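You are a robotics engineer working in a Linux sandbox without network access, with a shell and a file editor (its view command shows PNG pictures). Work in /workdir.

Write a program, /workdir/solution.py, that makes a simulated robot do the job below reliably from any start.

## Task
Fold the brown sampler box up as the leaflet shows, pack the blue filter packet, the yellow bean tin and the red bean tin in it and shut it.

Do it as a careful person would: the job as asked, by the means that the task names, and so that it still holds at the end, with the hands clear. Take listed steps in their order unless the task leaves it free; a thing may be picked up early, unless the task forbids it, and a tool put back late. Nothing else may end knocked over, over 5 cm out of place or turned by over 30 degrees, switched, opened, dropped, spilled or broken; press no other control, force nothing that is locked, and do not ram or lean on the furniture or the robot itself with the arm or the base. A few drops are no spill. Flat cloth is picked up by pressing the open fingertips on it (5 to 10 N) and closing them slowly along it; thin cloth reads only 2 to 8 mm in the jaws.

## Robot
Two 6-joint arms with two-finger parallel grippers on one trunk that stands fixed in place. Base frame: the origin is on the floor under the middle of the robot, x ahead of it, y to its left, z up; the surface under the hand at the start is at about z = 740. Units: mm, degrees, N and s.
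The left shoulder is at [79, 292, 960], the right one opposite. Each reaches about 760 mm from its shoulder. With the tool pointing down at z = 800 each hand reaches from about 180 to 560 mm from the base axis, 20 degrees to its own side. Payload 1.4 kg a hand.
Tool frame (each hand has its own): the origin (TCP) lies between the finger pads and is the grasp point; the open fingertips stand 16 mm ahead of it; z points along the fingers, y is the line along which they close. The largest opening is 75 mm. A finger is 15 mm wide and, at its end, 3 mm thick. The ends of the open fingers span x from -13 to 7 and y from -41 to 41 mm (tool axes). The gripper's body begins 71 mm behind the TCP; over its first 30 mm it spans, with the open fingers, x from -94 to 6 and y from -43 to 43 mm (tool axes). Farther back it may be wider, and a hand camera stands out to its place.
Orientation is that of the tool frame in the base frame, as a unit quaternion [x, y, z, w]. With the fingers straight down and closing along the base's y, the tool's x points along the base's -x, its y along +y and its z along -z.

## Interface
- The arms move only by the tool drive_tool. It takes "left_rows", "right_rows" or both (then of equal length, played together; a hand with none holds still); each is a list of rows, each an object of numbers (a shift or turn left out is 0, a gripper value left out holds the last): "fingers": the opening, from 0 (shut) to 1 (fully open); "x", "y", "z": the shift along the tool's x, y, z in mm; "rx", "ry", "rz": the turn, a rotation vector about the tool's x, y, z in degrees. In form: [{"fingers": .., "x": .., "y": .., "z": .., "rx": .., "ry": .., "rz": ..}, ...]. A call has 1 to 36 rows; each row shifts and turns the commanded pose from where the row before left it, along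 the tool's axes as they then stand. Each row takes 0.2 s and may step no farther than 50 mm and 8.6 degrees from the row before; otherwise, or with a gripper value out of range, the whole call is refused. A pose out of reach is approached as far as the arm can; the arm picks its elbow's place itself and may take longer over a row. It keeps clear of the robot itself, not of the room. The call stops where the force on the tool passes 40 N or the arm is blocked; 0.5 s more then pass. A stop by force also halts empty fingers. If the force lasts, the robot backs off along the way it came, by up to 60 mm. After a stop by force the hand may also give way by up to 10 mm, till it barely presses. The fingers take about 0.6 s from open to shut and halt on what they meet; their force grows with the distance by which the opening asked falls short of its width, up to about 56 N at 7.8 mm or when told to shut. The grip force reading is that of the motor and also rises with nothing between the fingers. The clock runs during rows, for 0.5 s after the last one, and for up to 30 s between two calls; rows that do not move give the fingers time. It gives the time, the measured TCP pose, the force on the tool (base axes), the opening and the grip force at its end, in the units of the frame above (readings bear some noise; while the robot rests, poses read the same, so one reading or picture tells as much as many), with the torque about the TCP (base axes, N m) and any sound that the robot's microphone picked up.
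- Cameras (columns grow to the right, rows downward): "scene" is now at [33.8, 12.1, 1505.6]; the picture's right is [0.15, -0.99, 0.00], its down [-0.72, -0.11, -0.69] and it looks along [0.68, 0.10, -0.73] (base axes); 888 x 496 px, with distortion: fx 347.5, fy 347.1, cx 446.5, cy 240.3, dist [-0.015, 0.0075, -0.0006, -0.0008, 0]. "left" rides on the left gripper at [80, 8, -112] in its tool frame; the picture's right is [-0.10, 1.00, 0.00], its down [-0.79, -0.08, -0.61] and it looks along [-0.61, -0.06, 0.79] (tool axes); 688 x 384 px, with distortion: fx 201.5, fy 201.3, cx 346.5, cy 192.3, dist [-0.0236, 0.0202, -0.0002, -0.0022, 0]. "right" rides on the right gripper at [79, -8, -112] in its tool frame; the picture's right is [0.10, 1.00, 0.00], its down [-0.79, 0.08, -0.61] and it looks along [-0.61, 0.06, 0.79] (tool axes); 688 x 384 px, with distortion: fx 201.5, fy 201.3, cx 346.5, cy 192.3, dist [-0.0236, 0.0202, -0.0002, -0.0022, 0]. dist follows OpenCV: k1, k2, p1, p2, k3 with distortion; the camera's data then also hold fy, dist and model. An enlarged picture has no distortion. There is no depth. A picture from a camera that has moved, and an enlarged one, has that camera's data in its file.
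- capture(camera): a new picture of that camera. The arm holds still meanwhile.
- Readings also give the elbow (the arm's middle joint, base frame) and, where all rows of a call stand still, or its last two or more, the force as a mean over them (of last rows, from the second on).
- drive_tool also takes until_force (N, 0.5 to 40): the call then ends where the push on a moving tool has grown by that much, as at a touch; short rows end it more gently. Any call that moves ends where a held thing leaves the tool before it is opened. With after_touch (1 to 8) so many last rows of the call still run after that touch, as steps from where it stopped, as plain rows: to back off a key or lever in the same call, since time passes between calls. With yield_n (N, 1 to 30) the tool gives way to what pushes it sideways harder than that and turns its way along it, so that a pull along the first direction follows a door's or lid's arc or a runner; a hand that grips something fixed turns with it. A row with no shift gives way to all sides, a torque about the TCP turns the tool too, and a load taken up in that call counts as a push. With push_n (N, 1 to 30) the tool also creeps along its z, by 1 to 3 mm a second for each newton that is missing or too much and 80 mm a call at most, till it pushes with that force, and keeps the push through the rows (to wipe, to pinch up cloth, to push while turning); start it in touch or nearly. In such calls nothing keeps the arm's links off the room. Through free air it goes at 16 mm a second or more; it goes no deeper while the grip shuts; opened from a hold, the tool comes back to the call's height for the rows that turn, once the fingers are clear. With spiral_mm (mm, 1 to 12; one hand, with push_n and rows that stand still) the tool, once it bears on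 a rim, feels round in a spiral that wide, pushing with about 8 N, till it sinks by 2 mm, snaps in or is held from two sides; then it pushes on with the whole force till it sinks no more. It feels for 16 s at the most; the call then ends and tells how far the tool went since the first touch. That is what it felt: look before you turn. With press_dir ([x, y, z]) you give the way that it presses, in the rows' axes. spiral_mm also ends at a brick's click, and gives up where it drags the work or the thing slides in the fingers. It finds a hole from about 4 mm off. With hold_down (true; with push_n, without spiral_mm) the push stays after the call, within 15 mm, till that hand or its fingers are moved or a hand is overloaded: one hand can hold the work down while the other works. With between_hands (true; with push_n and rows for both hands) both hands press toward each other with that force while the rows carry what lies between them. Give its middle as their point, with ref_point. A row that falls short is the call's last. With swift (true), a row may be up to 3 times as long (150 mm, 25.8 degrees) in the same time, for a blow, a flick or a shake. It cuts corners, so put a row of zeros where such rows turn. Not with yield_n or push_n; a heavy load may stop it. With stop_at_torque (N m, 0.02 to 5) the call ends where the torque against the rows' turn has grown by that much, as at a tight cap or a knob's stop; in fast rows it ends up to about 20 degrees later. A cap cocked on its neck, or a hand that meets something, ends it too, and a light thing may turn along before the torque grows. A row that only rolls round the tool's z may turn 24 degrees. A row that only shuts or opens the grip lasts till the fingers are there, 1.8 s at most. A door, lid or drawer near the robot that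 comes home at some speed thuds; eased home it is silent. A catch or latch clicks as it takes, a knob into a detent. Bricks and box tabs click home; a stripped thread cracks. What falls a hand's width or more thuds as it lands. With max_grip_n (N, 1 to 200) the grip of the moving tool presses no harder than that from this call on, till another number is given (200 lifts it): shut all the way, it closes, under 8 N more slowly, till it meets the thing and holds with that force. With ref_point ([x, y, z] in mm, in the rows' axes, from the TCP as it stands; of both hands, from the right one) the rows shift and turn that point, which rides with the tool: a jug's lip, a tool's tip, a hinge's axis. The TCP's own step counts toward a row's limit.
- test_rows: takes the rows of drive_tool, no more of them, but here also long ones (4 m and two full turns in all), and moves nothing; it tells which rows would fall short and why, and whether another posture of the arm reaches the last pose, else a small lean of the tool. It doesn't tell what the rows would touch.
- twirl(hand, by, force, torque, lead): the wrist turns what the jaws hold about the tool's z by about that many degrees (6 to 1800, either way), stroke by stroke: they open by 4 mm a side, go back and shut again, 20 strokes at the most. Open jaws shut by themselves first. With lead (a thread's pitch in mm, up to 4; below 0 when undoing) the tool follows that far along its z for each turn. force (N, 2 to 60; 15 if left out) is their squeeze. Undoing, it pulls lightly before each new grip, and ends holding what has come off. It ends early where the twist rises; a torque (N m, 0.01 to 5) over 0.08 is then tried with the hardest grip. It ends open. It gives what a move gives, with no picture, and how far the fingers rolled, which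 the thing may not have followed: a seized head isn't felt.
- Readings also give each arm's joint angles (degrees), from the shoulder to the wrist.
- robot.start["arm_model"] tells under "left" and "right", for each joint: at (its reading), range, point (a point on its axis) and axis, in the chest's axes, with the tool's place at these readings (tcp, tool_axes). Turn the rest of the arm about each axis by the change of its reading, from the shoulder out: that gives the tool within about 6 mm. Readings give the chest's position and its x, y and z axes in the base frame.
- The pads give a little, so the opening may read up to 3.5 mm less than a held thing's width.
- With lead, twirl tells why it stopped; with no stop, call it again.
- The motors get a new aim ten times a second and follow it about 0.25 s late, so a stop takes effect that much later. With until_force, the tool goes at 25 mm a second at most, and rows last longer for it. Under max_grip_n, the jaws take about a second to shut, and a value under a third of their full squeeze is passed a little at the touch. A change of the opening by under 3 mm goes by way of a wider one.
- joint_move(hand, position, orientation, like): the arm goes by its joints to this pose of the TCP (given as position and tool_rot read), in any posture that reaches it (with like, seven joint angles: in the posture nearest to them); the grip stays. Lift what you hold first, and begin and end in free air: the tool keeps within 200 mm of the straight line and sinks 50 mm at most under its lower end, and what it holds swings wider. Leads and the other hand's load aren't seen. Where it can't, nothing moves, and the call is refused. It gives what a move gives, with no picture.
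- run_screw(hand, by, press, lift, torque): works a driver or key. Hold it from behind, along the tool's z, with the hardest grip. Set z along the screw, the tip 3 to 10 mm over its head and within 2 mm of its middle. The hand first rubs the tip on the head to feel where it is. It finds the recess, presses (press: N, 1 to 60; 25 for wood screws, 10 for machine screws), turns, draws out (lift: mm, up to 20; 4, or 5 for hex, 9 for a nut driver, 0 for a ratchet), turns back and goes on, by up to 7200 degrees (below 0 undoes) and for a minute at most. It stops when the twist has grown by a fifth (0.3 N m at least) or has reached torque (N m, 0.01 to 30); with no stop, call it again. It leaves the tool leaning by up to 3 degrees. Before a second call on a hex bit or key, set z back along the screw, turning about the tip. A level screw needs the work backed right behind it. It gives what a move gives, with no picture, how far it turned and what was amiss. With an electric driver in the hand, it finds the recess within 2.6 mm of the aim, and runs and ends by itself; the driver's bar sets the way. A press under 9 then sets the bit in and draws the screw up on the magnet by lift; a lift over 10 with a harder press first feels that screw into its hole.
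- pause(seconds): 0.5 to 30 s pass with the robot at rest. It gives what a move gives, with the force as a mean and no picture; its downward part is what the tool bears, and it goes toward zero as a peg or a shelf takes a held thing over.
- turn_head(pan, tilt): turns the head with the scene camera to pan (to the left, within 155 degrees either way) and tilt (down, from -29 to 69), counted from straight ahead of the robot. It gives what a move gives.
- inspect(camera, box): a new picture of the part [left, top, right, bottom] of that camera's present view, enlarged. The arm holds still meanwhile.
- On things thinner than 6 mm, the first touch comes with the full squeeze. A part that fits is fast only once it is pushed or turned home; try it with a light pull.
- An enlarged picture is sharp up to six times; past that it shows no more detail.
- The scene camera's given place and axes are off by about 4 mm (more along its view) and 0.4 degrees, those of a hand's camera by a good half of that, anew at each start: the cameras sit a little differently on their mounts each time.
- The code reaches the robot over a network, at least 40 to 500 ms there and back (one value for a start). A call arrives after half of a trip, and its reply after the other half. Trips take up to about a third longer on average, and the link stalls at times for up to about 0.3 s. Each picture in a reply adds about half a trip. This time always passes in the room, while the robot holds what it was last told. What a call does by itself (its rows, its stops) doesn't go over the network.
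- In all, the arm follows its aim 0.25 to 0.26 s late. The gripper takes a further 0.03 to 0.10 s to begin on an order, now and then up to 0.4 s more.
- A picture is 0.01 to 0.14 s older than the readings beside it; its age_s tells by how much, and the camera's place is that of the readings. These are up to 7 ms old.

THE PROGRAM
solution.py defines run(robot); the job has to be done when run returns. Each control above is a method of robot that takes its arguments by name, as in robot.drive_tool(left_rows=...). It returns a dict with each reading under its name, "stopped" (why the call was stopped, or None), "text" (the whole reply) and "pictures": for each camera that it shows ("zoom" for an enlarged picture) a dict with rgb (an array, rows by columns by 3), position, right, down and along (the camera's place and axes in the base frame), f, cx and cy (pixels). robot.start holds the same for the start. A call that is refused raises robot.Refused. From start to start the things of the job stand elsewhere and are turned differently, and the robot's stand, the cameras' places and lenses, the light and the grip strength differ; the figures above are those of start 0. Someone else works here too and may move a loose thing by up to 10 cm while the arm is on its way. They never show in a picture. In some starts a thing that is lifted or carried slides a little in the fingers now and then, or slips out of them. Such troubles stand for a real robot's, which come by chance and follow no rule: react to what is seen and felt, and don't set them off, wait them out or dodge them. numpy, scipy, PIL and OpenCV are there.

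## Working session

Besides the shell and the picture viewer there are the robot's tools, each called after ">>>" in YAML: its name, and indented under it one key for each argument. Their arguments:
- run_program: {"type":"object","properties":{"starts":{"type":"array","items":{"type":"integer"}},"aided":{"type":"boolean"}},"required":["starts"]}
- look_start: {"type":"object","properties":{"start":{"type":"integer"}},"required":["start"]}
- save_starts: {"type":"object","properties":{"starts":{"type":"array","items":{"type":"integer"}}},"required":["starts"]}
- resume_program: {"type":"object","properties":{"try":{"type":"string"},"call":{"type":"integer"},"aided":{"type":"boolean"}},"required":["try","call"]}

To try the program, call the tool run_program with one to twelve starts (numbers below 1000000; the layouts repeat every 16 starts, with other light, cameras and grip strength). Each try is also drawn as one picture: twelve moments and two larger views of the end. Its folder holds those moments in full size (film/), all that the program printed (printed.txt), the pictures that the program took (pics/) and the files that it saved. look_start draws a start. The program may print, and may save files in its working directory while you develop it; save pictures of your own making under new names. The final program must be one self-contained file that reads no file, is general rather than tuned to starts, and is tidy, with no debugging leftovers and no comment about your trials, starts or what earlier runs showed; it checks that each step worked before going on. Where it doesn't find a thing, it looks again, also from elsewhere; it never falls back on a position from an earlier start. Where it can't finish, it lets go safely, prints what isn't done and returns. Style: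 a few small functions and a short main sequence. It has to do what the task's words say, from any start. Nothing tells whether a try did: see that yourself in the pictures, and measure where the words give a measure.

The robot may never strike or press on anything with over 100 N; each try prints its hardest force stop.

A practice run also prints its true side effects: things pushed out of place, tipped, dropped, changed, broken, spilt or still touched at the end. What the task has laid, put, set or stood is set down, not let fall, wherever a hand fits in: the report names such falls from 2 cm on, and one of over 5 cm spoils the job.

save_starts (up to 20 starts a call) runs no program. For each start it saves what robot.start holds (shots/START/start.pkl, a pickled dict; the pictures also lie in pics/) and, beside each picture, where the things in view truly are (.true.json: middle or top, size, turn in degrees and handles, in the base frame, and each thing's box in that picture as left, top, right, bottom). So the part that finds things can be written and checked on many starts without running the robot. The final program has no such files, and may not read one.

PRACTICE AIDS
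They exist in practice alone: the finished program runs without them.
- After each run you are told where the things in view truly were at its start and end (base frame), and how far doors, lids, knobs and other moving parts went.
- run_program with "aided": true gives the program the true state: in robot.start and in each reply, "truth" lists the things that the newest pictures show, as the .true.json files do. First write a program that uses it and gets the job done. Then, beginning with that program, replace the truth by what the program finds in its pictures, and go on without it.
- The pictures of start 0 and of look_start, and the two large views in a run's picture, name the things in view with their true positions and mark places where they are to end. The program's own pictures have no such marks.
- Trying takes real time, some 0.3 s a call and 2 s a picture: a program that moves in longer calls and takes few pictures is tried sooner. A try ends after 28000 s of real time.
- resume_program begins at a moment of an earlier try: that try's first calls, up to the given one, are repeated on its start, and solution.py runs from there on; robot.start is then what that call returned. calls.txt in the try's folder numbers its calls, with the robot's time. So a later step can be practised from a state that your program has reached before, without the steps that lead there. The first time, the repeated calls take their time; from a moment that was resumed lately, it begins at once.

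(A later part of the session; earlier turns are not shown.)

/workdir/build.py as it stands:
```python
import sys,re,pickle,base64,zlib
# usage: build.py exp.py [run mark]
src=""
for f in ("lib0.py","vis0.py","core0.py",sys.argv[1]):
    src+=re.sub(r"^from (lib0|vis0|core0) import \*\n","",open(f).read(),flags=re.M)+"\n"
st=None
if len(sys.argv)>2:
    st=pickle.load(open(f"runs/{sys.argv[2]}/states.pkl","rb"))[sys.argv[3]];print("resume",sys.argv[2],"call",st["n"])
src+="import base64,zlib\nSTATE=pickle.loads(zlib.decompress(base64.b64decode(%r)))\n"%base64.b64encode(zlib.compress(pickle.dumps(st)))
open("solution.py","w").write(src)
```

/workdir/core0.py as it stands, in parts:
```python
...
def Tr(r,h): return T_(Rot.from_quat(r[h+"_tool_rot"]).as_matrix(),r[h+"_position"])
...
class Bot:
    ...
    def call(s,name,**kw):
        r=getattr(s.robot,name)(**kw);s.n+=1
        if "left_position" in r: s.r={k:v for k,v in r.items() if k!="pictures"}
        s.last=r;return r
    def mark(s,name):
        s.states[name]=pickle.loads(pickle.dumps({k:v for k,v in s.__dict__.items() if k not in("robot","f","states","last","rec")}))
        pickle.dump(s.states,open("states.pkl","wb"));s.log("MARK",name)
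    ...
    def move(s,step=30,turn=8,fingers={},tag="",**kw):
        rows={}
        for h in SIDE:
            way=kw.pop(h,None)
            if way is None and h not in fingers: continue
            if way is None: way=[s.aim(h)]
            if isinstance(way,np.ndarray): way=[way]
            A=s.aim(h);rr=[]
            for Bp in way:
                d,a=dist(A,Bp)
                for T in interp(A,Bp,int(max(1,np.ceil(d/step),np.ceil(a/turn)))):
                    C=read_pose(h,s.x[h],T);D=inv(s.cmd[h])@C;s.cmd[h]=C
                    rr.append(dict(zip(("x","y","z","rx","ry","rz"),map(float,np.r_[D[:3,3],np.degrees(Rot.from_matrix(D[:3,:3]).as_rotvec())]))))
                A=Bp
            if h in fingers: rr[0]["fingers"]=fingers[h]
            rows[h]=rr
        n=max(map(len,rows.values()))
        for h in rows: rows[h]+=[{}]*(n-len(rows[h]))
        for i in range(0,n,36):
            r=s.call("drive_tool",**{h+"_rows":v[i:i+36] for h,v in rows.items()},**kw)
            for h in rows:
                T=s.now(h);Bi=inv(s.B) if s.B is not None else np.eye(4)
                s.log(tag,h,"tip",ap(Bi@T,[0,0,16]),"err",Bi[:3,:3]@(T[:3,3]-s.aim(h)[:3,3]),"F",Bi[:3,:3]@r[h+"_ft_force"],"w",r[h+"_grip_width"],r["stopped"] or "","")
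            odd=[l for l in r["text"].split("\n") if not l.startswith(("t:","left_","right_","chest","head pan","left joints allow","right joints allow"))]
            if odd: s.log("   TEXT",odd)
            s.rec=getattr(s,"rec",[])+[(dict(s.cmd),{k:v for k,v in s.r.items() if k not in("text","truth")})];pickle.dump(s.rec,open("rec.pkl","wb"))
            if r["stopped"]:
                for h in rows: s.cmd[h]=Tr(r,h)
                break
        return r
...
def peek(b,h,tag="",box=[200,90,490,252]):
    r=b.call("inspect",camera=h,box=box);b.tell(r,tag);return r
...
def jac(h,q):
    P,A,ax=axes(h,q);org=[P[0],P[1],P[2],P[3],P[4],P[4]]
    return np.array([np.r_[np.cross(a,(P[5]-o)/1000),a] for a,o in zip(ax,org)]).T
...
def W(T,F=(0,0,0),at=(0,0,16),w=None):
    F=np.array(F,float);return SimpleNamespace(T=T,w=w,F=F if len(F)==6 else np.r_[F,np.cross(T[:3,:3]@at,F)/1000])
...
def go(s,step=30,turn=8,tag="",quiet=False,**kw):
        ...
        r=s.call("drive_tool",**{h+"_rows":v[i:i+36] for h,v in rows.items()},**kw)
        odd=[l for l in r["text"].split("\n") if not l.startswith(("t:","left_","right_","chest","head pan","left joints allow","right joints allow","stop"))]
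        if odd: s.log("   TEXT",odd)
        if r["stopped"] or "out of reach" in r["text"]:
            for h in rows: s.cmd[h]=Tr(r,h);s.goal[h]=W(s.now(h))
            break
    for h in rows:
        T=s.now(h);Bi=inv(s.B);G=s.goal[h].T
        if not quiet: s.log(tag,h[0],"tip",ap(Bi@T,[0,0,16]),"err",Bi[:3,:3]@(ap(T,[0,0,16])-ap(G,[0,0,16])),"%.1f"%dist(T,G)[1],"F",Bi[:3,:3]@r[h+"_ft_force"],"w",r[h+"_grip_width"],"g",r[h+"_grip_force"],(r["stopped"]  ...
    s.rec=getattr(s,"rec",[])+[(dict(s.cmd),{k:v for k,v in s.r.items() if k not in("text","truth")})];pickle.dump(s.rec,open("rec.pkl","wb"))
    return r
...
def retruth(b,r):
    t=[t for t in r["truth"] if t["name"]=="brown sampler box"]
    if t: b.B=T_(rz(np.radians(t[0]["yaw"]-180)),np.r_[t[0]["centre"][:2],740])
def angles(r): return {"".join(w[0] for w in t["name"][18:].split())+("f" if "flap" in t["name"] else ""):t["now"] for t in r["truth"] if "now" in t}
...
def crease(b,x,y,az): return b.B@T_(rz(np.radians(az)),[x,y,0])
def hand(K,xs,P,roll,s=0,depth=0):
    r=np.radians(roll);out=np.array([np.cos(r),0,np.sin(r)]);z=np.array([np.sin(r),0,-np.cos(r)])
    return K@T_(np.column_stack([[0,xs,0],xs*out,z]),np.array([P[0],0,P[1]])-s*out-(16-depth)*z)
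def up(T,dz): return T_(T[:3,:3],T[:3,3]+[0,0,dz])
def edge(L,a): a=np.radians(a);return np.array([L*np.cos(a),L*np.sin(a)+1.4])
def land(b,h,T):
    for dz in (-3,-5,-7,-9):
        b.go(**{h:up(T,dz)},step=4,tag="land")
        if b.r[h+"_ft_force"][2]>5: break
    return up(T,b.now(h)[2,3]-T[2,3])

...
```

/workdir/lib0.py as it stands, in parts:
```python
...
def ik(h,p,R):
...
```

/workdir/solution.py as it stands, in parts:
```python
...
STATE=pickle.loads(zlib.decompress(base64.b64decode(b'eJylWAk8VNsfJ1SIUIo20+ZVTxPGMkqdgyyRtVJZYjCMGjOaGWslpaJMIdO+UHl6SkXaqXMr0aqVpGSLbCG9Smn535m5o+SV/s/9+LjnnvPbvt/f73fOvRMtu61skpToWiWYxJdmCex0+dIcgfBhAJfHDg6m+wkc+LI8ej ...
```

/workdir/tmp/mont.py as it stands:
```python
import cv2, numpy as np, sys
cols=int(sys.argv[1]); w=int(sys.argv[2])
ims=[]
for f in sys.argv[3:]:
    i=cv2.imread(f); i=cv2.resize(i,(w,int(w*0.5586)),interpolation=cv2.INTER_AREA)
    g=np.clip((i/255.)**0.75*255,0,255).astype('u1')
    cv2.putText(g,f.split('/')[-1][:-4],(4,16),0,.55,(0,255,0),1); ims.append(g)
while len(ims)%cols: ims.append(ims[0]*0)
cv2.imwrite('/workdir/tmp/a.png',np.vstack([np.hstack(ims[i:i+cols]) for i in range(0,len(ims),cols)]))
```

```bash
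cd /workdir; d=$(ls -d runs/* | tail -1); cat $d/log.txt; python3 tmp/mont.py 4 400 $d/pics/*zoom.png
```

```text
49  r tip [  0.6 -80.4  12. ] err [ 0.6 -0.4  2.2] 0.3 F [-0.4  0.5  1.2] w 75.1 g 0.0 
50 land r tip [  0.7 -79.9   1.5] err [0.7 0.1 1.7] 0.3 F [-0.5  0.4  0.8] w 75.1 g 0.0 
51 land r tip [  0.5 -79.8  -0.2] err [0.5 0.2 2. ] 0.3 F [-1.3 -0.6  2. ] w 75.1 g 0.1 
52 land r tip [  1.1 -79.8   0.3] err [1.1 0.2 4.5] 0.2 F [-1.4 -0.5  7.1] w 75.0 g 0.1 
53  r tip [  2.1 -78.6   1.1] err [2.1 1.4 0.8] 0.3 F [ 1.1  0.1 12.5] w 75.0 g 0.1 
54 drag r tip [ -7.3 -83.7   5.5] err [31.1 20.2  5.2] 7.6 F [ 5.6  5.2 16.1] w 74.0 g 0.0 
55  r tip [ -39.3 -103.3   53.1] err [-0.9  0.6  0.3] 0.5 F [ 0.5  0.  -2. ] w 74.9 g 0.1 
56    SEE   | [29. 11.  2.] -2 0
56 MARK dragged
57 above r tip [-110.8  -30.    10.3] err [-0.8 -0.   1.9] 0.4 F [-0.   0.5  1.5] w 74.9 g 0.0 
58 land r tip [-110.5  -30.5   -0.4] err [-0.5 -0.5  1.2] 0.4 F [1.  0.7 4. ] w 74.9 g 0.1 
59 land r tip [-109.9  -30.1   -0. ] err [ 0.1 -0.1  3.5] 0.4 F [-1.   0.3 10.5] w 74.9 g 0.0 
60 press r tip [-110.6  -28.8    0. ] err [-0.6  1.2  0. ] 0.4 F [-2.4  4.6 27. ] w 74.9 g 0.0 
61 squeeze r tip [-109.3  -28.3    0.1] err [0.7 1.7 0.1] 0.3 F [-1.2  1.7 26. ] w 64.4 g 12.7 
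61 pivot [-11.3   1.5] edge [55.  -1.6 -1.2]
61 [61.300000000000004, 58.2, None, None, None, 55.1, None, 52.0, None]
62 roll r tip [-101.2  -28.4   17.6] err [ 2.8  1.6 -2.6] 1.1 F [ 0.5  0.8 26.1] w 50.9 g 0.0 
63    SEE  rs=7.5 | [-1.  1.  1.] -1 0
64 release r tip [-113.   -30.3   22.6] err [ 0.9 -0.3 -1. ] 0.2 F [ 3.9  1.8 -1.3] w 74.9 g 0.2 
65    SEE  rs=7.5 | [-1.  1.  1.] -1 0
66 above r tip [-109.2  -30.5    8.7] err [ 0.4 -0.5  0.3] 0.2 F [ 0.4 -0.2  1.4] w 74.9 g 0.0 
67 land r tip [-110.1  -30.9   -0.2] err [-0.6 -0.9  1.4] 0.3 F [ 0.3 -0.8  1.6] w 74.9 g 0.0 
68 land r tip [-109.7  -31.4   -0.2] err [-0.1 -1.4  3.3] 0.1 F [-3.1 -1.   9.1] w 74.8 g 0.1 
69 press r tip [-110.5  -29.4   -0.2] err [-1.   0.6  0. ] 0.4 F [-0.5  0.1 27.8] w 74.7 g 0.0 
70 squeeze r tip [-110.4  -30.5    0. ] err [-0.8 -0.5  0.3] 0.1 F [-0.8  1.8 27.1] w 65.3 g 10.5 
70 pivot [-10.7   1.3] edge [56.5  0.4 -1.2]
70 [62.199999999999996, 59.099999999999994, None, None, 55.99999999999999, None, None, 52.89999999999999, None]
71 roll r tip [-111.2  -31.7    8.4] err [0. 0. 0.] 0.0 F [1.8 2.7 7.5] w 56.3 g 3.6 stopped in row 6 (right hand): the force on the tool passed its limit at 40 N (the reading
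72    SEE  rs=8.2 | [-2.9 -1.2  1. ] 1 0
73 release r tip [-116.3  -28.7   20.4] err [-1.8  1.3 -3. ] 0.7 F [ 2.1  1.7 -1.2] w 75.1 g 0.0 
74    SEE  rs=8.2 | [-3.9 -1.2  1. ] 1 0
75 above r tip [-111.1  -29.2    7.1] err [-1.6  0.8 -1.4] 0.8 F [-0.7  0.3  1.6] w 75.1 g 0.0 
76 land r tip [-110.2  -28.    -0. ] err [-0.8  2.   1.5] 0.7 F [-0.9 -0.5 13.3] w 75.0 g 0.0 
77 press r tip [-111.7  -27.8   -1.6] err [-2.3  2.2 -1.6] 0.6 F [-0.3  0.7 28.9] w 75.0 g 0.0 
78 squeeze r tip [-112.1  -29.    -1.9] err [-2.6  1.  -1.9] 0.4 F [-1.4 -0.  30. ] w 64.3 g 12.9 
78 pivot [-8.5 -0.9] edge [57.7 -1.  -2.9]
78 [61.199999999999996, 58.099999999999994, None, None, None, 54.99999999999999, None, None, 51.89999999999999]
79 roll r tip [-114.3  -32.2   23.2] err [0. 0. 0.] 0.0 F [1.8 1.1 0.7] w 51.6 g 0.0 stopped in row 9 (right hand): the held thing left the tool; the commanded pose is now the
80    SEE  fw=0.8 rs=17.4 | [-1. -0.  1.] 0 0
81 release r tip [-106.   -26.9   12.4] err [ 7.7  3.1 -8.8] 2.4 F [ 3.   1.2 -1.5] w 75.0 g 0.2 
82    SEE  rs=17.4 | [12.   0.4  1. ] -2 0
83 above r tip [-97.8 -25.6   2.5] err [ 9.8  4.4 -6. ] 2.7 F [ 0.8 -0.3  1.2] w 75.0 g 0.0 
84 land r tip [-97.4 -25.8   1.7] err [10.2  4.2  3.3] 2.6 F [ 0.1  2.3 28.1] w 74.8 g 0.1 
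85 press r tip [-99.8 -25.4  -1.2] err [ 7.8  4.6 -2.8] 2.1 F [ 1.8  3.5 37.6] w 74.5 g 0.1 
86 squeeze r tip [-106.6  -26.    -2.3] err [ 1.  4. -4.] 1.4 F [-1.2  3.6 36.8] w 59.2 g 8.7 
86 pivot [-11.4  -1.1] edge [49.7 -3.7 -3.5]
86 [56.1, 53.0, None, None, None, 49.9, None, None, None]
87 roll r tip [-107.3  -27.4    1. ] err [0. 0. 0.] 0.0 F [-4.7  2.6 20.8] w 57.9 g 0.0 stopped in row 2 (right hand): the force on the tool passed its limit at 48 N (the reading
88    SEE  rs=20.1 | [ 3.1 -1.8  1. ] 0 0
89 release r tip [-112.7  -31.    15. ] err [-2. -1. -6.] 0.8 F [ 3.1  1.9 -1.2] w 75.0 g 0.0 
90    SEE  rs=20.1 | [ 2.3 -4.8  1. ] 0 0
90 MARK rs_lifted
91 straddle r tip [-117.3  -29.6    6.4] err [0. 0. 0.] 0.0 F [-0.7  0.3  2.7] w 60.0 g 0.0 stopped in row 5 (right hand): the force on the tool passed its limit at 40 N (the reading
92 grip r tip [-117.4  -29.8    6.9] err [-0.1 -0.2  0.5] 0.2 F [-0.9 -0.7  2.5] w 24.2 g 9.9 
93    SEE  rs=20.8 | [ 2.1 -0.9  1. ] 0 0
94 raise r tip [-86.8 -31.9  36.3] err [ 6.4 -1.9  2.6] 2.0 F [-0.7 -0.9  0. ] w 1.8 g 52.0 
95    SEE  rs=71.8 | [11.2 -2.2  2. ] 0 0
96 over r tip [-72.6 -34.5  34.3] err [-0.7 -4.5  5.5] 1.0 F [-0.6 -0.4  7.2] w 1.8 g 52.2 
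97    SEE  rs=117.2 | [-2.6 -6.2  1. ] -1 0
98 back r tip [-89.3 -33.9  38.5] err [-2.8 -3.9  6.1] 1.1 F [ 0.2  2.4 13.2] w 1.8 g 51.7 
99 off r tip [-85.7 -30.5  78.8] err [ 0.8 -0.5 -3.6] 0.4 F [ 0.1  1.1 -2.3] w 29.9 g 0.1 
100    SEE  rs=59.9 | [ 9.5 -7.4  2. ] -3 0
100 MARK rs
101  r tip [ 86.3 -30.6  88.8] err [-0.2 -0.6 -1.2] 0.3 F [-5.3 -2.8 -0.6] w 29.9 g 0.0 
102 above r tip [109.8 -31.3   9.2] err [-0.2 -1.3  0.7] 0.5 F [-0.1 -0.1  1.4] w 74.6 g 0.0 
103 land r tip [106.6 -32.9  -1.3] err [-3.4 -2.9  0.2] 0.6 F [-7.7 -3.2  1.3] w 74.5 g 0.0 
104 land r tip [107.2 -32.5  -1.2] err [-2.8 -2.5  2.4] 0.5 F [-6.6 -3.   2.4] w 74.5 g 0.0 
105 land r tip [107.6 -31.7  -2.5] err [-2.4 -1.7  3. ] 0.4 F [-0.2 -0.1  2.7] w 74.5 g 0.1 
106 land r tip [108.7 -30.9  -1.1] err [-1.4 -0.9  6.5] 0.2 F [0.7 1.1 5.4] w 74.5 g 0.0 
107 press r tip [109.8 -29.7   0.1] err [-0.2  0.3  1.2] 0.4 F [-5.2  0.2 26.9] w 74.2 g 0.0 
108 squeeze r tip [110.1 -30.5  -0.4] err [ 0.1 -0.5  0.7] 0.4 F [ 2.3  0.9 26.2] w 70.1 g 12.9 
108 pivot [-13.4   0.9] edge [58.7 -0.7 -1.5]
108 [67.0, 63.9, None, None, 60.8, None, 57.699999999999996, None, None]
109 roll r tip [ 96.  -30.7  14.8] err [-7.5 -0.7 -5.9] 1.5 F [-2.8  1.6 26.5] w 56.0 g 0.1 
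110    SEE  ls=2.5 rs=59.5 | [-0.1  1.   1. ] 0 0
111 release r tip [112.8 -30.8  25. ] err [ 1.  -0.8  2. ] 0.5 F [-2.3 -1.7  0. ] w 75.3 g 0.1 
112    SEE  ls=2.5 rs=59.5 | [-0.1  1.   1. ] 0 0
113 above r tip [109.7 -30.6  12.2] err [-0.3 -0.6  3.7] 0.6 F [0.4 0.5 1. ] w 75.3 g 0.1 
114 land r tip [108.6 -31.5   3. ] err [-1.4 -1.5  4.6] 0.6 F [-0.6 -0.1  4.1] w 75.2 g 0.0 
115 land r tip [107.4 -32.9  -1.5] err [-2.6 -2.9  2. ] 0.6 F [-5.5 -2.   1.9] w 75.2 g 0.0 
116 land r tip [107.7 -31.9  -2.3] err [-2.3 -1.9  3.3] 0.5 F [-1.7 -1.7  2. ] w 75.2 g 0.1 
117 land r tip [108.3 -32.1  -1.4] err [-1.7 -2.1  6.1] 0.5 F [-1.4  0.   5.3] w 75.2 g 0.1 
118 press r tip [109.5 -30.2  -0. ] err [-0.5 -0.2  1.4] 0.2 F [-2.5  1.1 26.3] w 74.7 g 0.0 
119 squeeze r tip [109.3 -30.9  -0.6] err [-0.7 -0.9  0.9] 0.3 F [ 2.7  2.  25.5] w 70.6 g 13.3 
119 pivot [-14.5   0.8] edge [58.  -1.1 -1.9]
119 [67.5, 64.4, None, None, 61.300000000000004, None, 58.2, None, 55.1]
120 roll r tip [ 97.2 -30.8  15.4] err [-5.2 -0.8 -5.2] 0.9 F [-2.   1.6 24.8] w 54.0 g 0.1 
121    SEE  ls=3.3 rs=59.3 | [-2.  -0.2  1. ] 1 0
122 release r tip [110.7 -32.4  24.3] err [ 0.  -2.4  1.4] 0.4 F [-4.4 -2.8  0.6] w 75.1 g 0.0 
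123    SEE  ls=3.3 rs=59.3 | [-2.  -0.2  1. ] 1 0
124 above r tip [110.7 -32.7  10.9] err [ 0.8 -2.7  2.5] 0.5 F [-1.8  0.1  1.3] w 75.1 g 0.2 
125 land r tip [109.4 -32.6   1. ] err [-0.6 -2.6  2.6] 0.4 F [-4.4 -2.   1.6] w 75.0 g 0.0 
126 land r tip [109.6 -32.4  -1.2] err [-0.3 -2.4  2.4] 0.3 F [-2.  -1.   1.9] w 75.1 g 0.0 
127 land r tip [109.4 -32.4  -2.4] err [-0.5 -2.4  3.1] 0.3 F [2.2 1.7 3.2] w 75.0 g 0.1 
128 land r tip [110.6 -31.9  -0.7] err [ 0.6 -1.9  6.8] 0.4 F [1.  0.6 6.6] w 75.0 g 0.0 
129 press r tip [110.6 -30.3  -0.2] err [ 0.6 -0.3  0.5] 0.4 F [ 1.8 -0.4 24.9] w 74.9 g 0.0 
130 squeeze r tip [108.8 -30.9  -0.2] err [-1.2 -0.9  0.5] 0.4 F [ 2.5  1.5 24.9] w 68.1 g 9.5 
130 pivot [-13.8   1.1] edge [56.3 -1.  -1.4]
130 [65.0, 61.9, None, None, 58.8, None, 55.699999999999996, None, None]
131 roll r tip [ 97.8 -31.1  15.7] err [-4.6 -1.1 -4.7] 1.3 F [-0.5  1.  25.3] w 54.5 g 0.1 
132    SEE  ls=12.0 rs=59.1 | [-3.1  0.7  1. ] 0 0
133 release r tip [111.7 -31.3  24.5] err [ 0.3 -1.3  1.3] 0.5 F [-4.1 -2.   2.3] w 75.0 g 0.1 
134    SEE  ls=12.0 rs=59.1 | [-3.1  0.7  1. ] 0 0
135 above r tip [107.4 -31.9   9.4] err [-1.5 -1.9  1. ] 0.3 F [-7.4 -2.8  0.6] w 75.0 g 0.1 
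136 land r tip [109.7 -32.    1.9] err [ 0.9 -2.   3.4] 0.3 F [-1.1 -0.2  1.9] w 75.0 g 0.0 
137 land r tip [109.7 -32.3  -0.3] err [ 0.8 -2.3  3.2] 0.3 F [-0.5  0.8  0.6] w 75.0 g 0.1 
138 land r tip [109.3 -32.1  -2.3] err [ 0.5 -2.1  3.3] 0.3 F [-1.5 -0.4  2.7] w 75.0 g 0.0 
139 land r tip [109.5 -32.4  -2.6] err [ 0.6 -2.4  5. ] 0.3 F [-0.5  1.1  3.4] w 75.0 g 0.0 
140 press r tip [110.3 -29.1  -0.2] err [1.5 0.9 2.4] 0.6 F [ 4.4  2.6 26.7] w 74.8 g 0.1 
141 squeeze r tip [108.4 -29.9  -0.4] err [-0.5  0.1  2.2] 0.3 F [-0.5  0.7 26.6] w 67.1 g 11.2 
141 pivot [-13.7   1. ] edge [55.4  0.  -1.7]
141 [63.99999999999999, 60.89999999999999, None, None, 57.79999999999999, None, None, 54.69999999999999, None]
142 roll r tip [ 96.9 -31.1  16.1] err [-2.4 -1.1 -3.9] 1.2 F [ 0.5  1.4 25.4] w 55.1 g 0.0 
143    SEE  ls=60.0 rs=58.9 | [-1.  -0.1  1. ] 0 0
144 release r tip [108.8 -32.   24.9] err [ 0.3 -2.   1.8] 0.4 F [-4.8 -1.9  1.2] w 75.1 g 0.1 
145    SEE  ls=27.2 rs=58.9 | [-1.  -0.1  1. ] 0 0
145 MARK ls_lifted
146 straddle r tip [116.  -32.9  12. ] err [ 1.7 -2.9  3.9] 8.1 F [-1.9 -0.5  0.6] w 51.9 g 0.1 
147 grip r tip [117.7 -31.8  15.8] err [ 3.5 -1.8  7.7] 9.0 F [6.7 1.5 5. ] w 18.5 g 8.7 
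148    SEE  ls=31.9 rs=58.9 | [-7.  -0.7  1. ] 1 0
149 raise r tip [ 91.7 -31.2  38.7] err [-1.5 -1.2  5. ] 3.8 F [3.4 0.6 4.2] w 2.1 g 52.2 
150    SEE  ls=77.2 rs=58.9 | [-7.  -0.7  1. ] 1 0
151 over r tip [ 78.2 -31.4  36. ] err [ 6.3 -1.4  7.3] 1.8 F [0.5 3.6 6.3] w 1.8 g 52.8 
152    SEE  ls=119.1 rs=58.9 | [9.  0.9 1. ] 0 0
153 back r tip [ 93.5 -33.   38.5] err [ 7.  -3.   6.1] 2.3 F [-4.2 -0.7  4. ] w 1.8 g 51.6 
154 off r tip [ 87.  -31.   80.2] err [ 0.5 -1.  -2.2] 0.6 F [-2.6 -1.7 -1.5] w 30.0 g 0.1 
155    SEE  ls=61.2 rs=58.8 | [-10.   -0.1   2. ] 2 0
155 MARK ls
```

```bash
cd /workdir; grep -h "held thing" runs/021_start6/log.txt runs/021_start6/calls.txt | cut -c1-400; sed -n '95,99p' runs/021_start6/calls.txt | cut -c1-250; cat > tmp/k.py <<'E'
import sys;sys.path.insert(0,'/workdir')
from core0 import *
np.set_printoptions(precision=2)
rec=pickle.load(open(sys.argv[1],'rb'));h='right'
D=[];TT=[]
for i,(cmd,r) in enumerate(rec):
    T=Tr(r,h);q=ik(h,T[:3,3],T[:3,:3]);qc=ik(h,cmd[h][:3,3],cmd[h][:3,:3])
    tau=jac(h,q).T@np.r_[r[h+'_ft_force'],r[h+'_torque']]
    if r['stopped']: print(i,r['stopped'])
    if r[h+'_grip_force']>45 or r[h+'_grip_width']<31: print(i,q-qc,tau,np.array(r[h+'_ft_force']),np.array(r[h+'_torque']),r[h+'_grip_width'])
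    D.append(q-qc);TT.append(tau)
import matplotlib;matplotlib.use('Agg');import matplotlib.pyplot as plt
D=np.array(D);TT=np.array(TT);f,ax=plt.subplots(2,3,figsize=(12,7))
for j,a in enumerate(ax.ravel()): a.scatter(D[:,j],TT[:,j],c=np.arange(len(D)),s=12);a.grid();a.set_title('J%d'%(j+1))
plt.savefig('tmp/b.png')
E
python3 tmp/k.py runs/021_start6/rec.pkl
```

```text
79 roll r tip [-114.3  -32.2   23.2] err [0. 0. 0.] 0.0 F [1.8 1.1 0.7] w 51.6 g 0.0 stopped in row 9 (right hand): the held thing left the tool; the commanded pose is now the
95 164.1 s inspect
96 166.4 s drive_tool
97 166.6 s inspect
98 168.4 s drive_tool
99 170.2 s drive_tool
19 stopped in row 6 (right hand): the force on the tool passed its limit at 40 N (the readings are from after the stop); the commanded pose is now the measured one
25 stopped in row 9 (right hand): the held thing left the tool; the commanded pose is now the measured one
31 stopped in row 2 (right hand): the force on the tool passed its limit at 48 N (the readings are from after the stop); the commanded pose is now the measured one
33 stopped in row 5 (right hand): the force on the tool passed its limit at 40 N (the readings are from after the stop); the commanded pose is now the measured one
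34 [ 0.07 -0.04 -0.1   0.26  0.13  0.07] [ 0.01 -0.55 -0.05  0.1   0.21 -0.01] [-0.9 -0.6  2.5] [ 0.03 -0.15  0.03] 24.2
35 [-0.06 -0.14  0.13 -1.01  1.77 -0.15] [-0.12  0.07  0.36  0.15  0.32  0.01] [-0.8 -0.8  0. ] [-0.15 -0.27 -0.01] 1.8
36 [-0.1  -0.7   0.04  0.93  1.45  0.14] [-0.03 -2.22 -0.62  0.87  0.07  0.13] [-0.6 -0.4  7.2] [ 0.07 -0.15  0.01] 1.8
37 [-0.11 -0.63 -0.04  1.94  0.41  0.59] [ 0.49 -4.   -2.85 -0.03 -0.03  0.1 ] [ 0.4  2.4 13.2] [ 0.24  0.08 -0.11] 1.8
38 [-0.15  0.47  0.29 -0.81  0.05  0.21] [ 0.23  0.52  0.12 -0.28 -0.17  0.04] [ 0.2  1.1 -2.3] [-0.02 -0.06 -0.05] 29.9
39 [-0.08 -0.15  0.3  -0.45 -0.11  0.12] [-0.36  0.9   1.72  1.4   0.    0.26] [-5.6 -2.1 -0.6] [ 0.01 -0.02 -0.02] 29.9
77 [-0.25 -1.4   1.5  -0.67  0.15 -0.1 ] [-0.41 -3.31 -2.5  -1.14  0.33 -0.19] [6.8 0.8 5. ] [-0.07  0.29 -0.06] 18.5
78 [-0.25 -0.38  0.03  0.95 -0.54 -0.57] [-0.27 -2.28 -1.46 -0.4   0.02 -0.16] [3.4 0.2 4.2] [0.19 0.2  0.02] 2.1
79 [-0.11 -0.34 -0.37  0.2   1.43 -0.42] [ 1.25 -2.75 -2.26 -0.69  0.23 -0.18] [0.9 3.5 6.3] [-0.3   0.17 -0.16] 1.8
80 [ 0.01 -0.7   0.21 -0.91  1.79 -0.44] [ 0.3  -1.11  0.38  1.04  0.22  0.22] [-4.3 -0.3  4. ] [-0.2  -0.07 -0.04] 1.8
81 [ 0.08 -0.18  0.9  -0.95  0.55 -0.1 ] [-0.26  0.98  1.17  0.67 -0.    0.07] [-2.8 -1.4 -1.5] [ 0.02 -0.05  0.05] 30.0Traceback (most recent call last):
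  File "/workdir/tmp/k.py", line 12, in <module>
    import matplotlib;matplotlib.use('Agg');import matplotlib.pyplot as plt
    ^^^^^^^^^^^^^^^^^
ModuleNotFoundError: No module named 'matplotlib'
```

View /workdir/tmp/a.png

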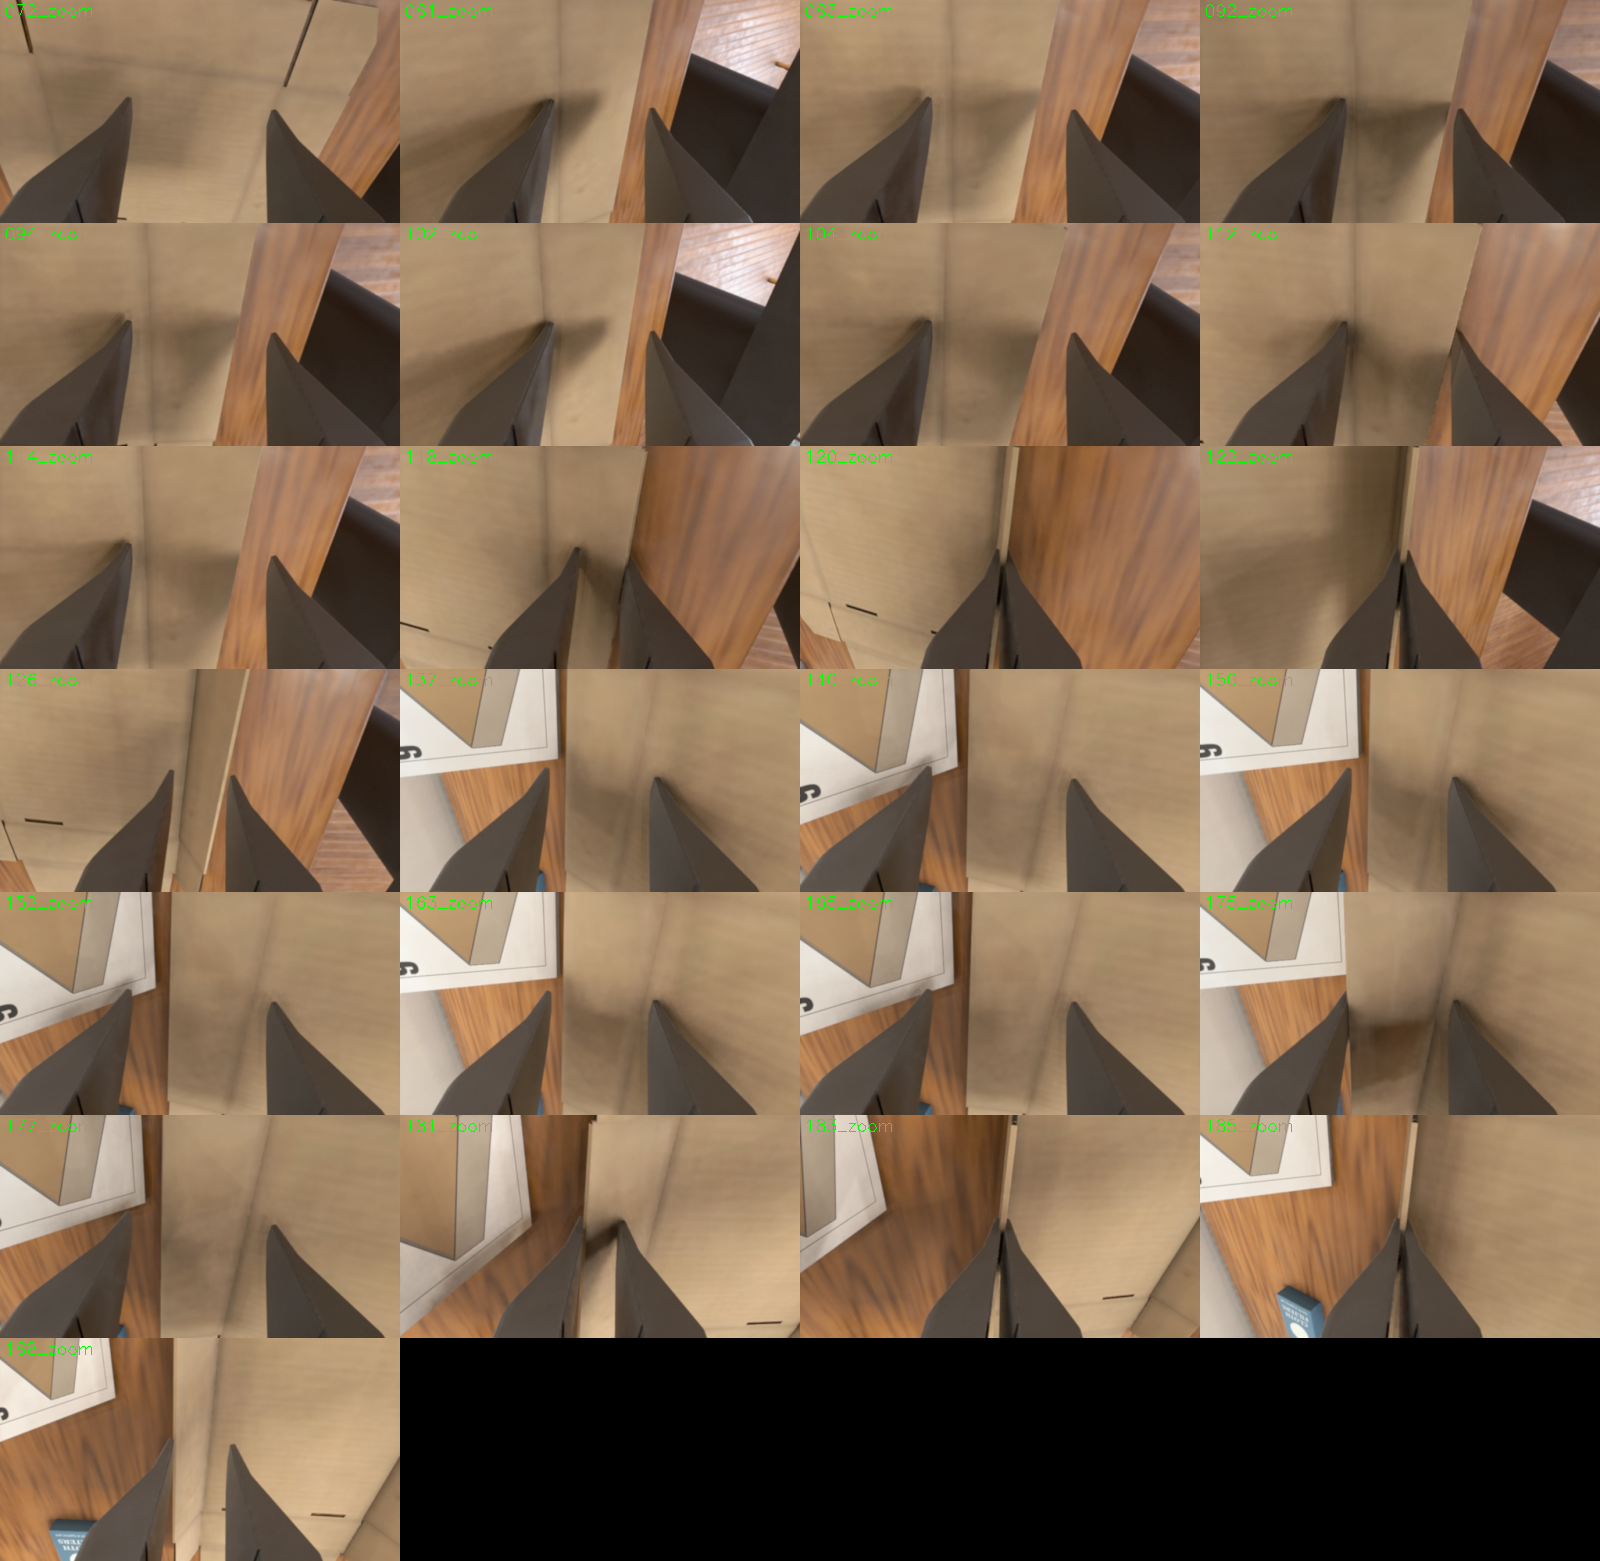

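```bash
cd /workdir; cat >> core0.py <<'E'
def resync(b,h):
    T=b.cmd[h]
    b.call("joint_move",hand=h,position=list(map(float,T[:3,3])),orientation=list(map(float,Rot.from_matrix(T[:3,:3]).as_quat())))
def flatten(b,h,K,L,xs,a0,goal,roll=30,press=20,dwell=0):
    e=edge(L,a0);g=edge(L,goal);r=np.radians(roll)
    u=max(e[0]+6-75,g[0]-4+(g[1]-2.8)*np.tan(r));w=min(75,e[0]+10-u)
    T=hand(K,xs,(u,2.8),0,-w/2)
    b.go(**{h:[W(up(T,60),w=w),up(T,7)]},max_grip_n=200.,tag="above")
    T=land(b,h,T);P=np.array([u,2.8+T[2,3]-hand(K,xs,(u,2.8),0,-w/2)[2,3]])
    def way(r,w,cmd=True,F=press): return W(hand(K,xs,P,r,-w/2-np.sin(np.radians(r))*2),(0,0,-F),(0,-xs*w/2,16),w=w if cmd else None)
    a=np.radians(goal);end=(-u*np.sin(a)+1.4*np.cos(a)+1.4)/np.sin(a-r)
    mid=-u*np.cos(r)+3
    ws=np.linspace(w,mid,6)[1:];rs=np.linspace(0,roll,6)[1:]
    b.go(**{h:[way(0,w)]+[way(r_,w_) for r_,w_ in zip(rs,ws)]},tag="mid");peek(b,h)
    b.go(**{h:[way(roll,w_) for w_ in np.linspace(mid,end,5)[1:]]},tag="end %.1f u %.1f"%(end,u));peek(b,h)
    if dwell: b.call("pause",seconds=dwell);peek(b,h)
    b.go(**{h:[way(roll,mid),way(roll/2,(mid+w)/2),way(0,w),way(0,w,F=0),up(way(0,w).T,60)]},tag="off")
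    r=peek(b,h);retruth(b,r);return r
E
cat > e6.py <<'E'
def run(robot):
    b=Bot(robot,STATE)
    h="right"
    r=peek(b,h)
    for goal,dwell in ((150,0),(150,0),(150,25),(165,0),(175,0)):
        r=flatten(b,h,crease(b,86.5,-30,0),53,-1,angles(r)["ls"],goal,dwell=dwell)
    b.mark("far")
    b.go(right=hand(crease(b,-86.5,-30,180),1,(0,90),0),step=40);r=peek(b,h)
    for goal,dwell in ((160,0),(172,0)):
        r=flatten(b,h,crease(b,-86.5,-30,180),53,1,angles(r)["rs"],goal,dwell=dwell)
    b.mark("near")
E
python3 build.py e6.py 021_start6 ls
```

```text
resume 021_start6 call 155
```

>>> resume_program:
  try: "021_start6"
  call: 155
  aided: true

```text
start 6: the program ran to its end; ended at 366 s after 82 calls; force stops 6, the hardest at 52 N; side effects: sampler right side is still touched; picture: runs/022_start6/film.png
truly, at the start (base frame, mm): brown sampler box middle [429.0, -128.0, 741.0], turned 177.0 degrees; blue filter packet middle [647.0, -15.0, 749.0], turned -3.0 degrees; brown sampler box inside top [429.0, -130.0, 743.0], turned 177.0 degrees; yellow bean tin middle [262.0, 92.0, 750.0], turned 103.0 degrees; red bean tin middle [657.0, 79.0, 750.0], turned -140.0 degrees; brown sampler box right side middle [316.0, -122.0, 741.0], turned to 0.0 degrees (shut 90.0, open 0.0); brown sampler box right back ear middle [310.0, -239.0, 741.0], turned to 0.0 degrees (shut 90.0, open 0.0); brown sampler box back wall middle [423.0, -246.0, 741.0], turned to -0.0 degrees (shut 90.0, open 0.0); brown sampler box right front ear middle [323.0, -5.0, 741.0], turned to -0.0 degrees (shut 90.0, open 0.0); brown sampler box front wall middle [436.0, -10.0, 741.0], turned to -0.0 degrees (shut 90.0, open 0.0); brown sampler box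 left side middle [542.0, -135.0, 741.0], turned to 0.0 degrees (shut 90.0, open 0.0); brown sampler box left back ear middle [535.0, -252.0, 741.0], turned to 0.0 degrees (shut 90.0, open 0.0); brown sampler box right lid wing middle [313.0, -357.0, 741.0], turned to 0.0 degrees (shut 90.0, open 0.0); brown sampler box inner wall middle [439.0, 49.0, 741.0], turned to -0.0 degrees (shut 90.0, open 0.0); brown sampler box wall top middle [438.0, 20.0, 741.0], turned to -0.0 degrees (shut 90.0, open 0.0); brown sampler box lid middle [416.0, -359.0, 741.0], turned to 0.0 degrees (shut 90.0, open 0.0)
truly, at the end (base frame, mm): brown sampler box middle [374.0, -149.0, 747.0], turned 172.0 degrees; blue filter packet middle [647.0, -15.0, 749.0], turned -3.0 degrees; brown sampler box inside top [374.0, -150.0, 748.0], turned 172.0 degrees; yellow bean tin middle [262.0, 92.0, 750.0], turned 103.0 degrees; red bean tin middle [657.0, 79.0, 750.0], turned -140.0 degrees; brown sampler box right side middle [262.0, -134.0, 743.0], turned to 6.5 degrees (shut 90.0, open 0.0); brown sampler box right back ear middle [247.0, -250.0, 743.0], turned to 0.1 degrees (shut 90.0, open 0.0); brown sampler box right front ear middle [278.0, -17.0, 743.0], turned to 0.0 degrees (shut 90.0, open 0.0); brown sampler box back wall middle [359.0, -266.0, 747.0], turned to 0.8 degrees (shut 90.0, open 0.0); brown sampler box front wall middle [390.0, -31.0, 747.0], turned to 0.6 degrees (shut 90.0, open 0.0); brown sampler box right lid wing middle [241.0, -368.0, 743.0], turned to 0.8 degrees (shut 90.0, open 0.0); brown sampler box wall top middle [394.0, -2.0, 747.0], turned to 0.0 degrees (shut 90.0, open 0.0); brown sampler box lid middle [343.0, -378.0, 749.0], turned to 0.3 degrees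 (shut 90.0, open 0.0); brown sampler box inner wall middle [398.0, 27.0, 748.0], turned to -0.0 degrees (shut 90.0, open 0.0); brown sampler box left side middle [486.0, -164.0, 754.0], turned to 0.1 degrees (shut 90.0, open 0.0); brown sampler box left back ear middle [470.0, -280.0, 754.0], turned to 0.2 degrees (shut 90.0, open 0.0)
truly, parts that move: brown sampler box right side turns from 90 (shut) to 0 (open) degrees: 0 at the start, 0 to 19.5 on the way, 6.5 at the end; brown sampler box right back ear turns from 90 (shut) to 0 (open) degrees: 0 at the start, 0 to 0.2 on the way, 0.1 at the end; brown sampler box back wall turns from 90 (shut) to 0 (open) degrees: -0 at the start, -0 to 1.8 on the way, 0.8 at the end; brown sampler box right front ear turns from 90 (shut) to 0 (open) degrees: -0 at the start, -0.1 to -0 on the way, 0 at the end; brown sampler box front wall turns from 90 (shut) to 0 (open) degrees: -0 at the start, -0 to 0.9 on the way, 0.6 at the end; brown sampler box left side turns from 90 (shut) to 0 (open) degrees: 0 at the start, 0 to 0.4 on the way, 0.1 at the end; brown sampler box left back ear turns from 90 (shut) to 0 (open) degrees: 0 at the start, 0 to 0.2 on the way, 0.2 at the end; brown sampler box right lid wing turns from 90 (shut) to 0 (open) degrees: 0 at the start, 0 to 0.8 on the way, 0.8 at the end
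```

```bash
cd /workdir; d=$(ls -d runs/* | tail -1); grep -v " land \| above " $d/log.txt; python3 tmp/mont.py 6 260 $d/pics/*zoom.png
```

```text
156    SEE  rs=19.4 | [-74.2   0.8   1. ] 2 0
162 mid r tip [ 39.4 -47.6  48.9] err [-39.3 -17.6   3.3] 11.3 F [ 2.7  1.8 -1.5] w 16.7 g 0.0 
163    SEE  rs=19.4 | [-74.2   0.8   1. ] 2 0
164 end 9.5 u -16.0 r tip [ 35.5 -48.1  46.5] err [-40.  -18.1   2.8] 11.2 F [ 2.1  0.7 -0.6] w 9.9 g 0.1 
165    SEE  rs=19.4 | [-74.2   0.8   1. ] 2 0
166 off r tip [102.9 -31.7 142.1] err [-5.1 -1.7 41.2] 11.8 F [ 0.5  0.7 -1.2] w 74.5 g 0.1 
167    SEE  rs=19.4 | [-74.2   0.8   1. ] 2 0
173 mid r tip [ 44.2 -44.9  38.5] err [-34.4 -14.9   2.4] 11.3 F [ 2.6  1.8 -1.2] w 17.0 g 0.1 
174    SEE  rs=19.4 | [0. 0. 1.] 0 0
175 end 9.5 u -16.0 r tip [ 41.1 -46.2  36.7] err [-34.4 -16.2   2.4] 11.7 F [1.4 0.4 0.6] w 9.9 g 0.2 
176    SEE  rs=19.4 | [0. 0. 1.] 0 0
177 off r tip [105.3 -27.9 123.7] err [-2.7  2.1 32.3] 11.9 F [-2.1 -1.3 -1.8] w 74.5 g 0.0 
178    SEE  rs=19.4 | [0. 0. 1.] 0 0
184 mid r tip [ 44.4 -45.8  38.1] err [-34.3 -15.8   1.6] 11.4 F [ 3.2  2.7 -2.1] w 16.4 g 0.1 
185    SEE  rs=19.4 | [0. 0. 1.] 0 0
186 end 9.5 u -16.0 r tip [ 41.8 -44.9  37.9] err [-33.6 -14.9   3.1] 11.3 F [-0.2  0.9  0.7] w 9.6 g 0.1 
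187    SEE  rs=19.4 | [0. 0. 1.] 0 0
189    SEE  rs=19.4 | [0. 0. 1.] 0 0
190 off r tip [104.9 -29.5 125.1] err [-3.1  0.5 33.2] 11.8 F [-1.4 -0.5 -1.3] w 74.8 g 0.0 
191    SEE  rs=19.4 | [0. 0. 1.] 0 0
197 mid r tip [ 45.5 -45.5  39.2] err [-33.2 -15.5   2.3] 11.3 F [ 1.8  2.1 -0.6] w 17.4 g 0.0 
198    SEE  rs=19.4 | [0. 0. 1.] 0 0
199 end 5.9 u -16.0 r tip [ 42.3 -45.4  37.3] err [-31.6 -15.4   3.1] 11.2 F [-0.1 -0.9  1.7] w 6.0 g 0.1 
200    SEE  rs=19.4 | [0. 0. 1.] 0 0
201 off r tip [105.7 -28.9 124.3] err [-2.3  1.1 32.1] 11.8 F [-0.1 -0.4 -2. ] w 74.9 g 0.1 
202    SEE  rs=19.4 | [0. 0. 1.] 0 0
208 mid r tip [ 46.4 -45.7  39.7] err [-32.2 -15.7   2.7] 11.1 F [ 3.   2.  -2.6] w 17.1 g 0.0 
209    SEE  rs=19.4 | [0. 0. 1.] 0 0
210 end 2.4 u -16.0 r tip [ 40.1 -45.6  36.2] err [-32.3 -15.6   2.7] 11.4 F [ 1.  -0.2  0.8] w 2.0 g 0.1 
211    SEE  rs=19.4 | [0. 0. 1.] 0 0
212 off r tip [105.4 -29.6 127.4] err [-2.6  0.4 35. ] 11.6 F [-1.2 -1.  -1. ] w 74.9 g 0.1 
213    SEE  rs=19.4 | [0. 0. 1.] 0 0
213 MARK far
214  r tip [-86.4 -19.9 108.1] err [ 0.1 10.1 18.1] 12.0 F [ 1.  -0.7  0.1] w 74.9 g 0.1 
215    SEE  rs=19.4 | [0. 0. 1.] 0 0
221 mid r tip [-34.8 -22.5  12.2] err [42.   7.5 -4.4] 14.3 F [-1.9 -2.   1. ] w 19.0 g 0.1 
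222    SEE  rs=14.8 | [-7.   0.8  1. ] -1 0
223 end 8.6 u -19.0 r tip [-29.  -21.9   9.1] err [43.1  8.1 -4.8] 14.3 F [-0.5 -0.9  0.2] w 8.1 g 0.0 
224    SEE  rs=14.8 | [-7.   0.8  1. ] -1 0
225 off r tip [-102.1  -20.9   86.7] err [ 2.8  9.1 15.5] 11.8 F [-0.1 -0.  -1.5] w 75.0 g 0.0 
226    SEE  rs=14.8 | [-7.   0.8  1. ] -1 0
232    TEXT ["right hand out of reach, approached as far as the arm can: row 3 (row 3: the arm would meet the robot's body; short by 4.0 mm and 1.0 degrees)"]
232 mid r tip [-99.9 -33.4  12.3] err [0. 0. 0.] 0.0 F [ 1.5 -0.  -0.3] w 75.0 g 0.0 
233    SEE  rs=7.9 | [ 1.1 -0.9  5. ] 1 2
234 end 4.0 u -17.8 r tip [-70.5 -22.6   2.3] err [ 0.8  7.4 -9. ] 2.3 F [-5.2 -1.3  9.3] w 2.9 g 0.2 
235    SEE  bw=1.8 rlw=0.8 rs=6.2 | [39.3 -4.  11. ] -5 6
236 off r tip [-107.4  -22.2   11.5] err [0. 0. 0.] 0.0 F [-1.  -0.5  5.3] w 74.9 g 0.1 stopped in row 6 (right hand): the arm was blocked (hand on something outside); the comman
237    SEE  bw=0.8 rlw=0.8 rs=6.5 | [39.3 -4.9  7. ] -5 4
237 MARK near
```

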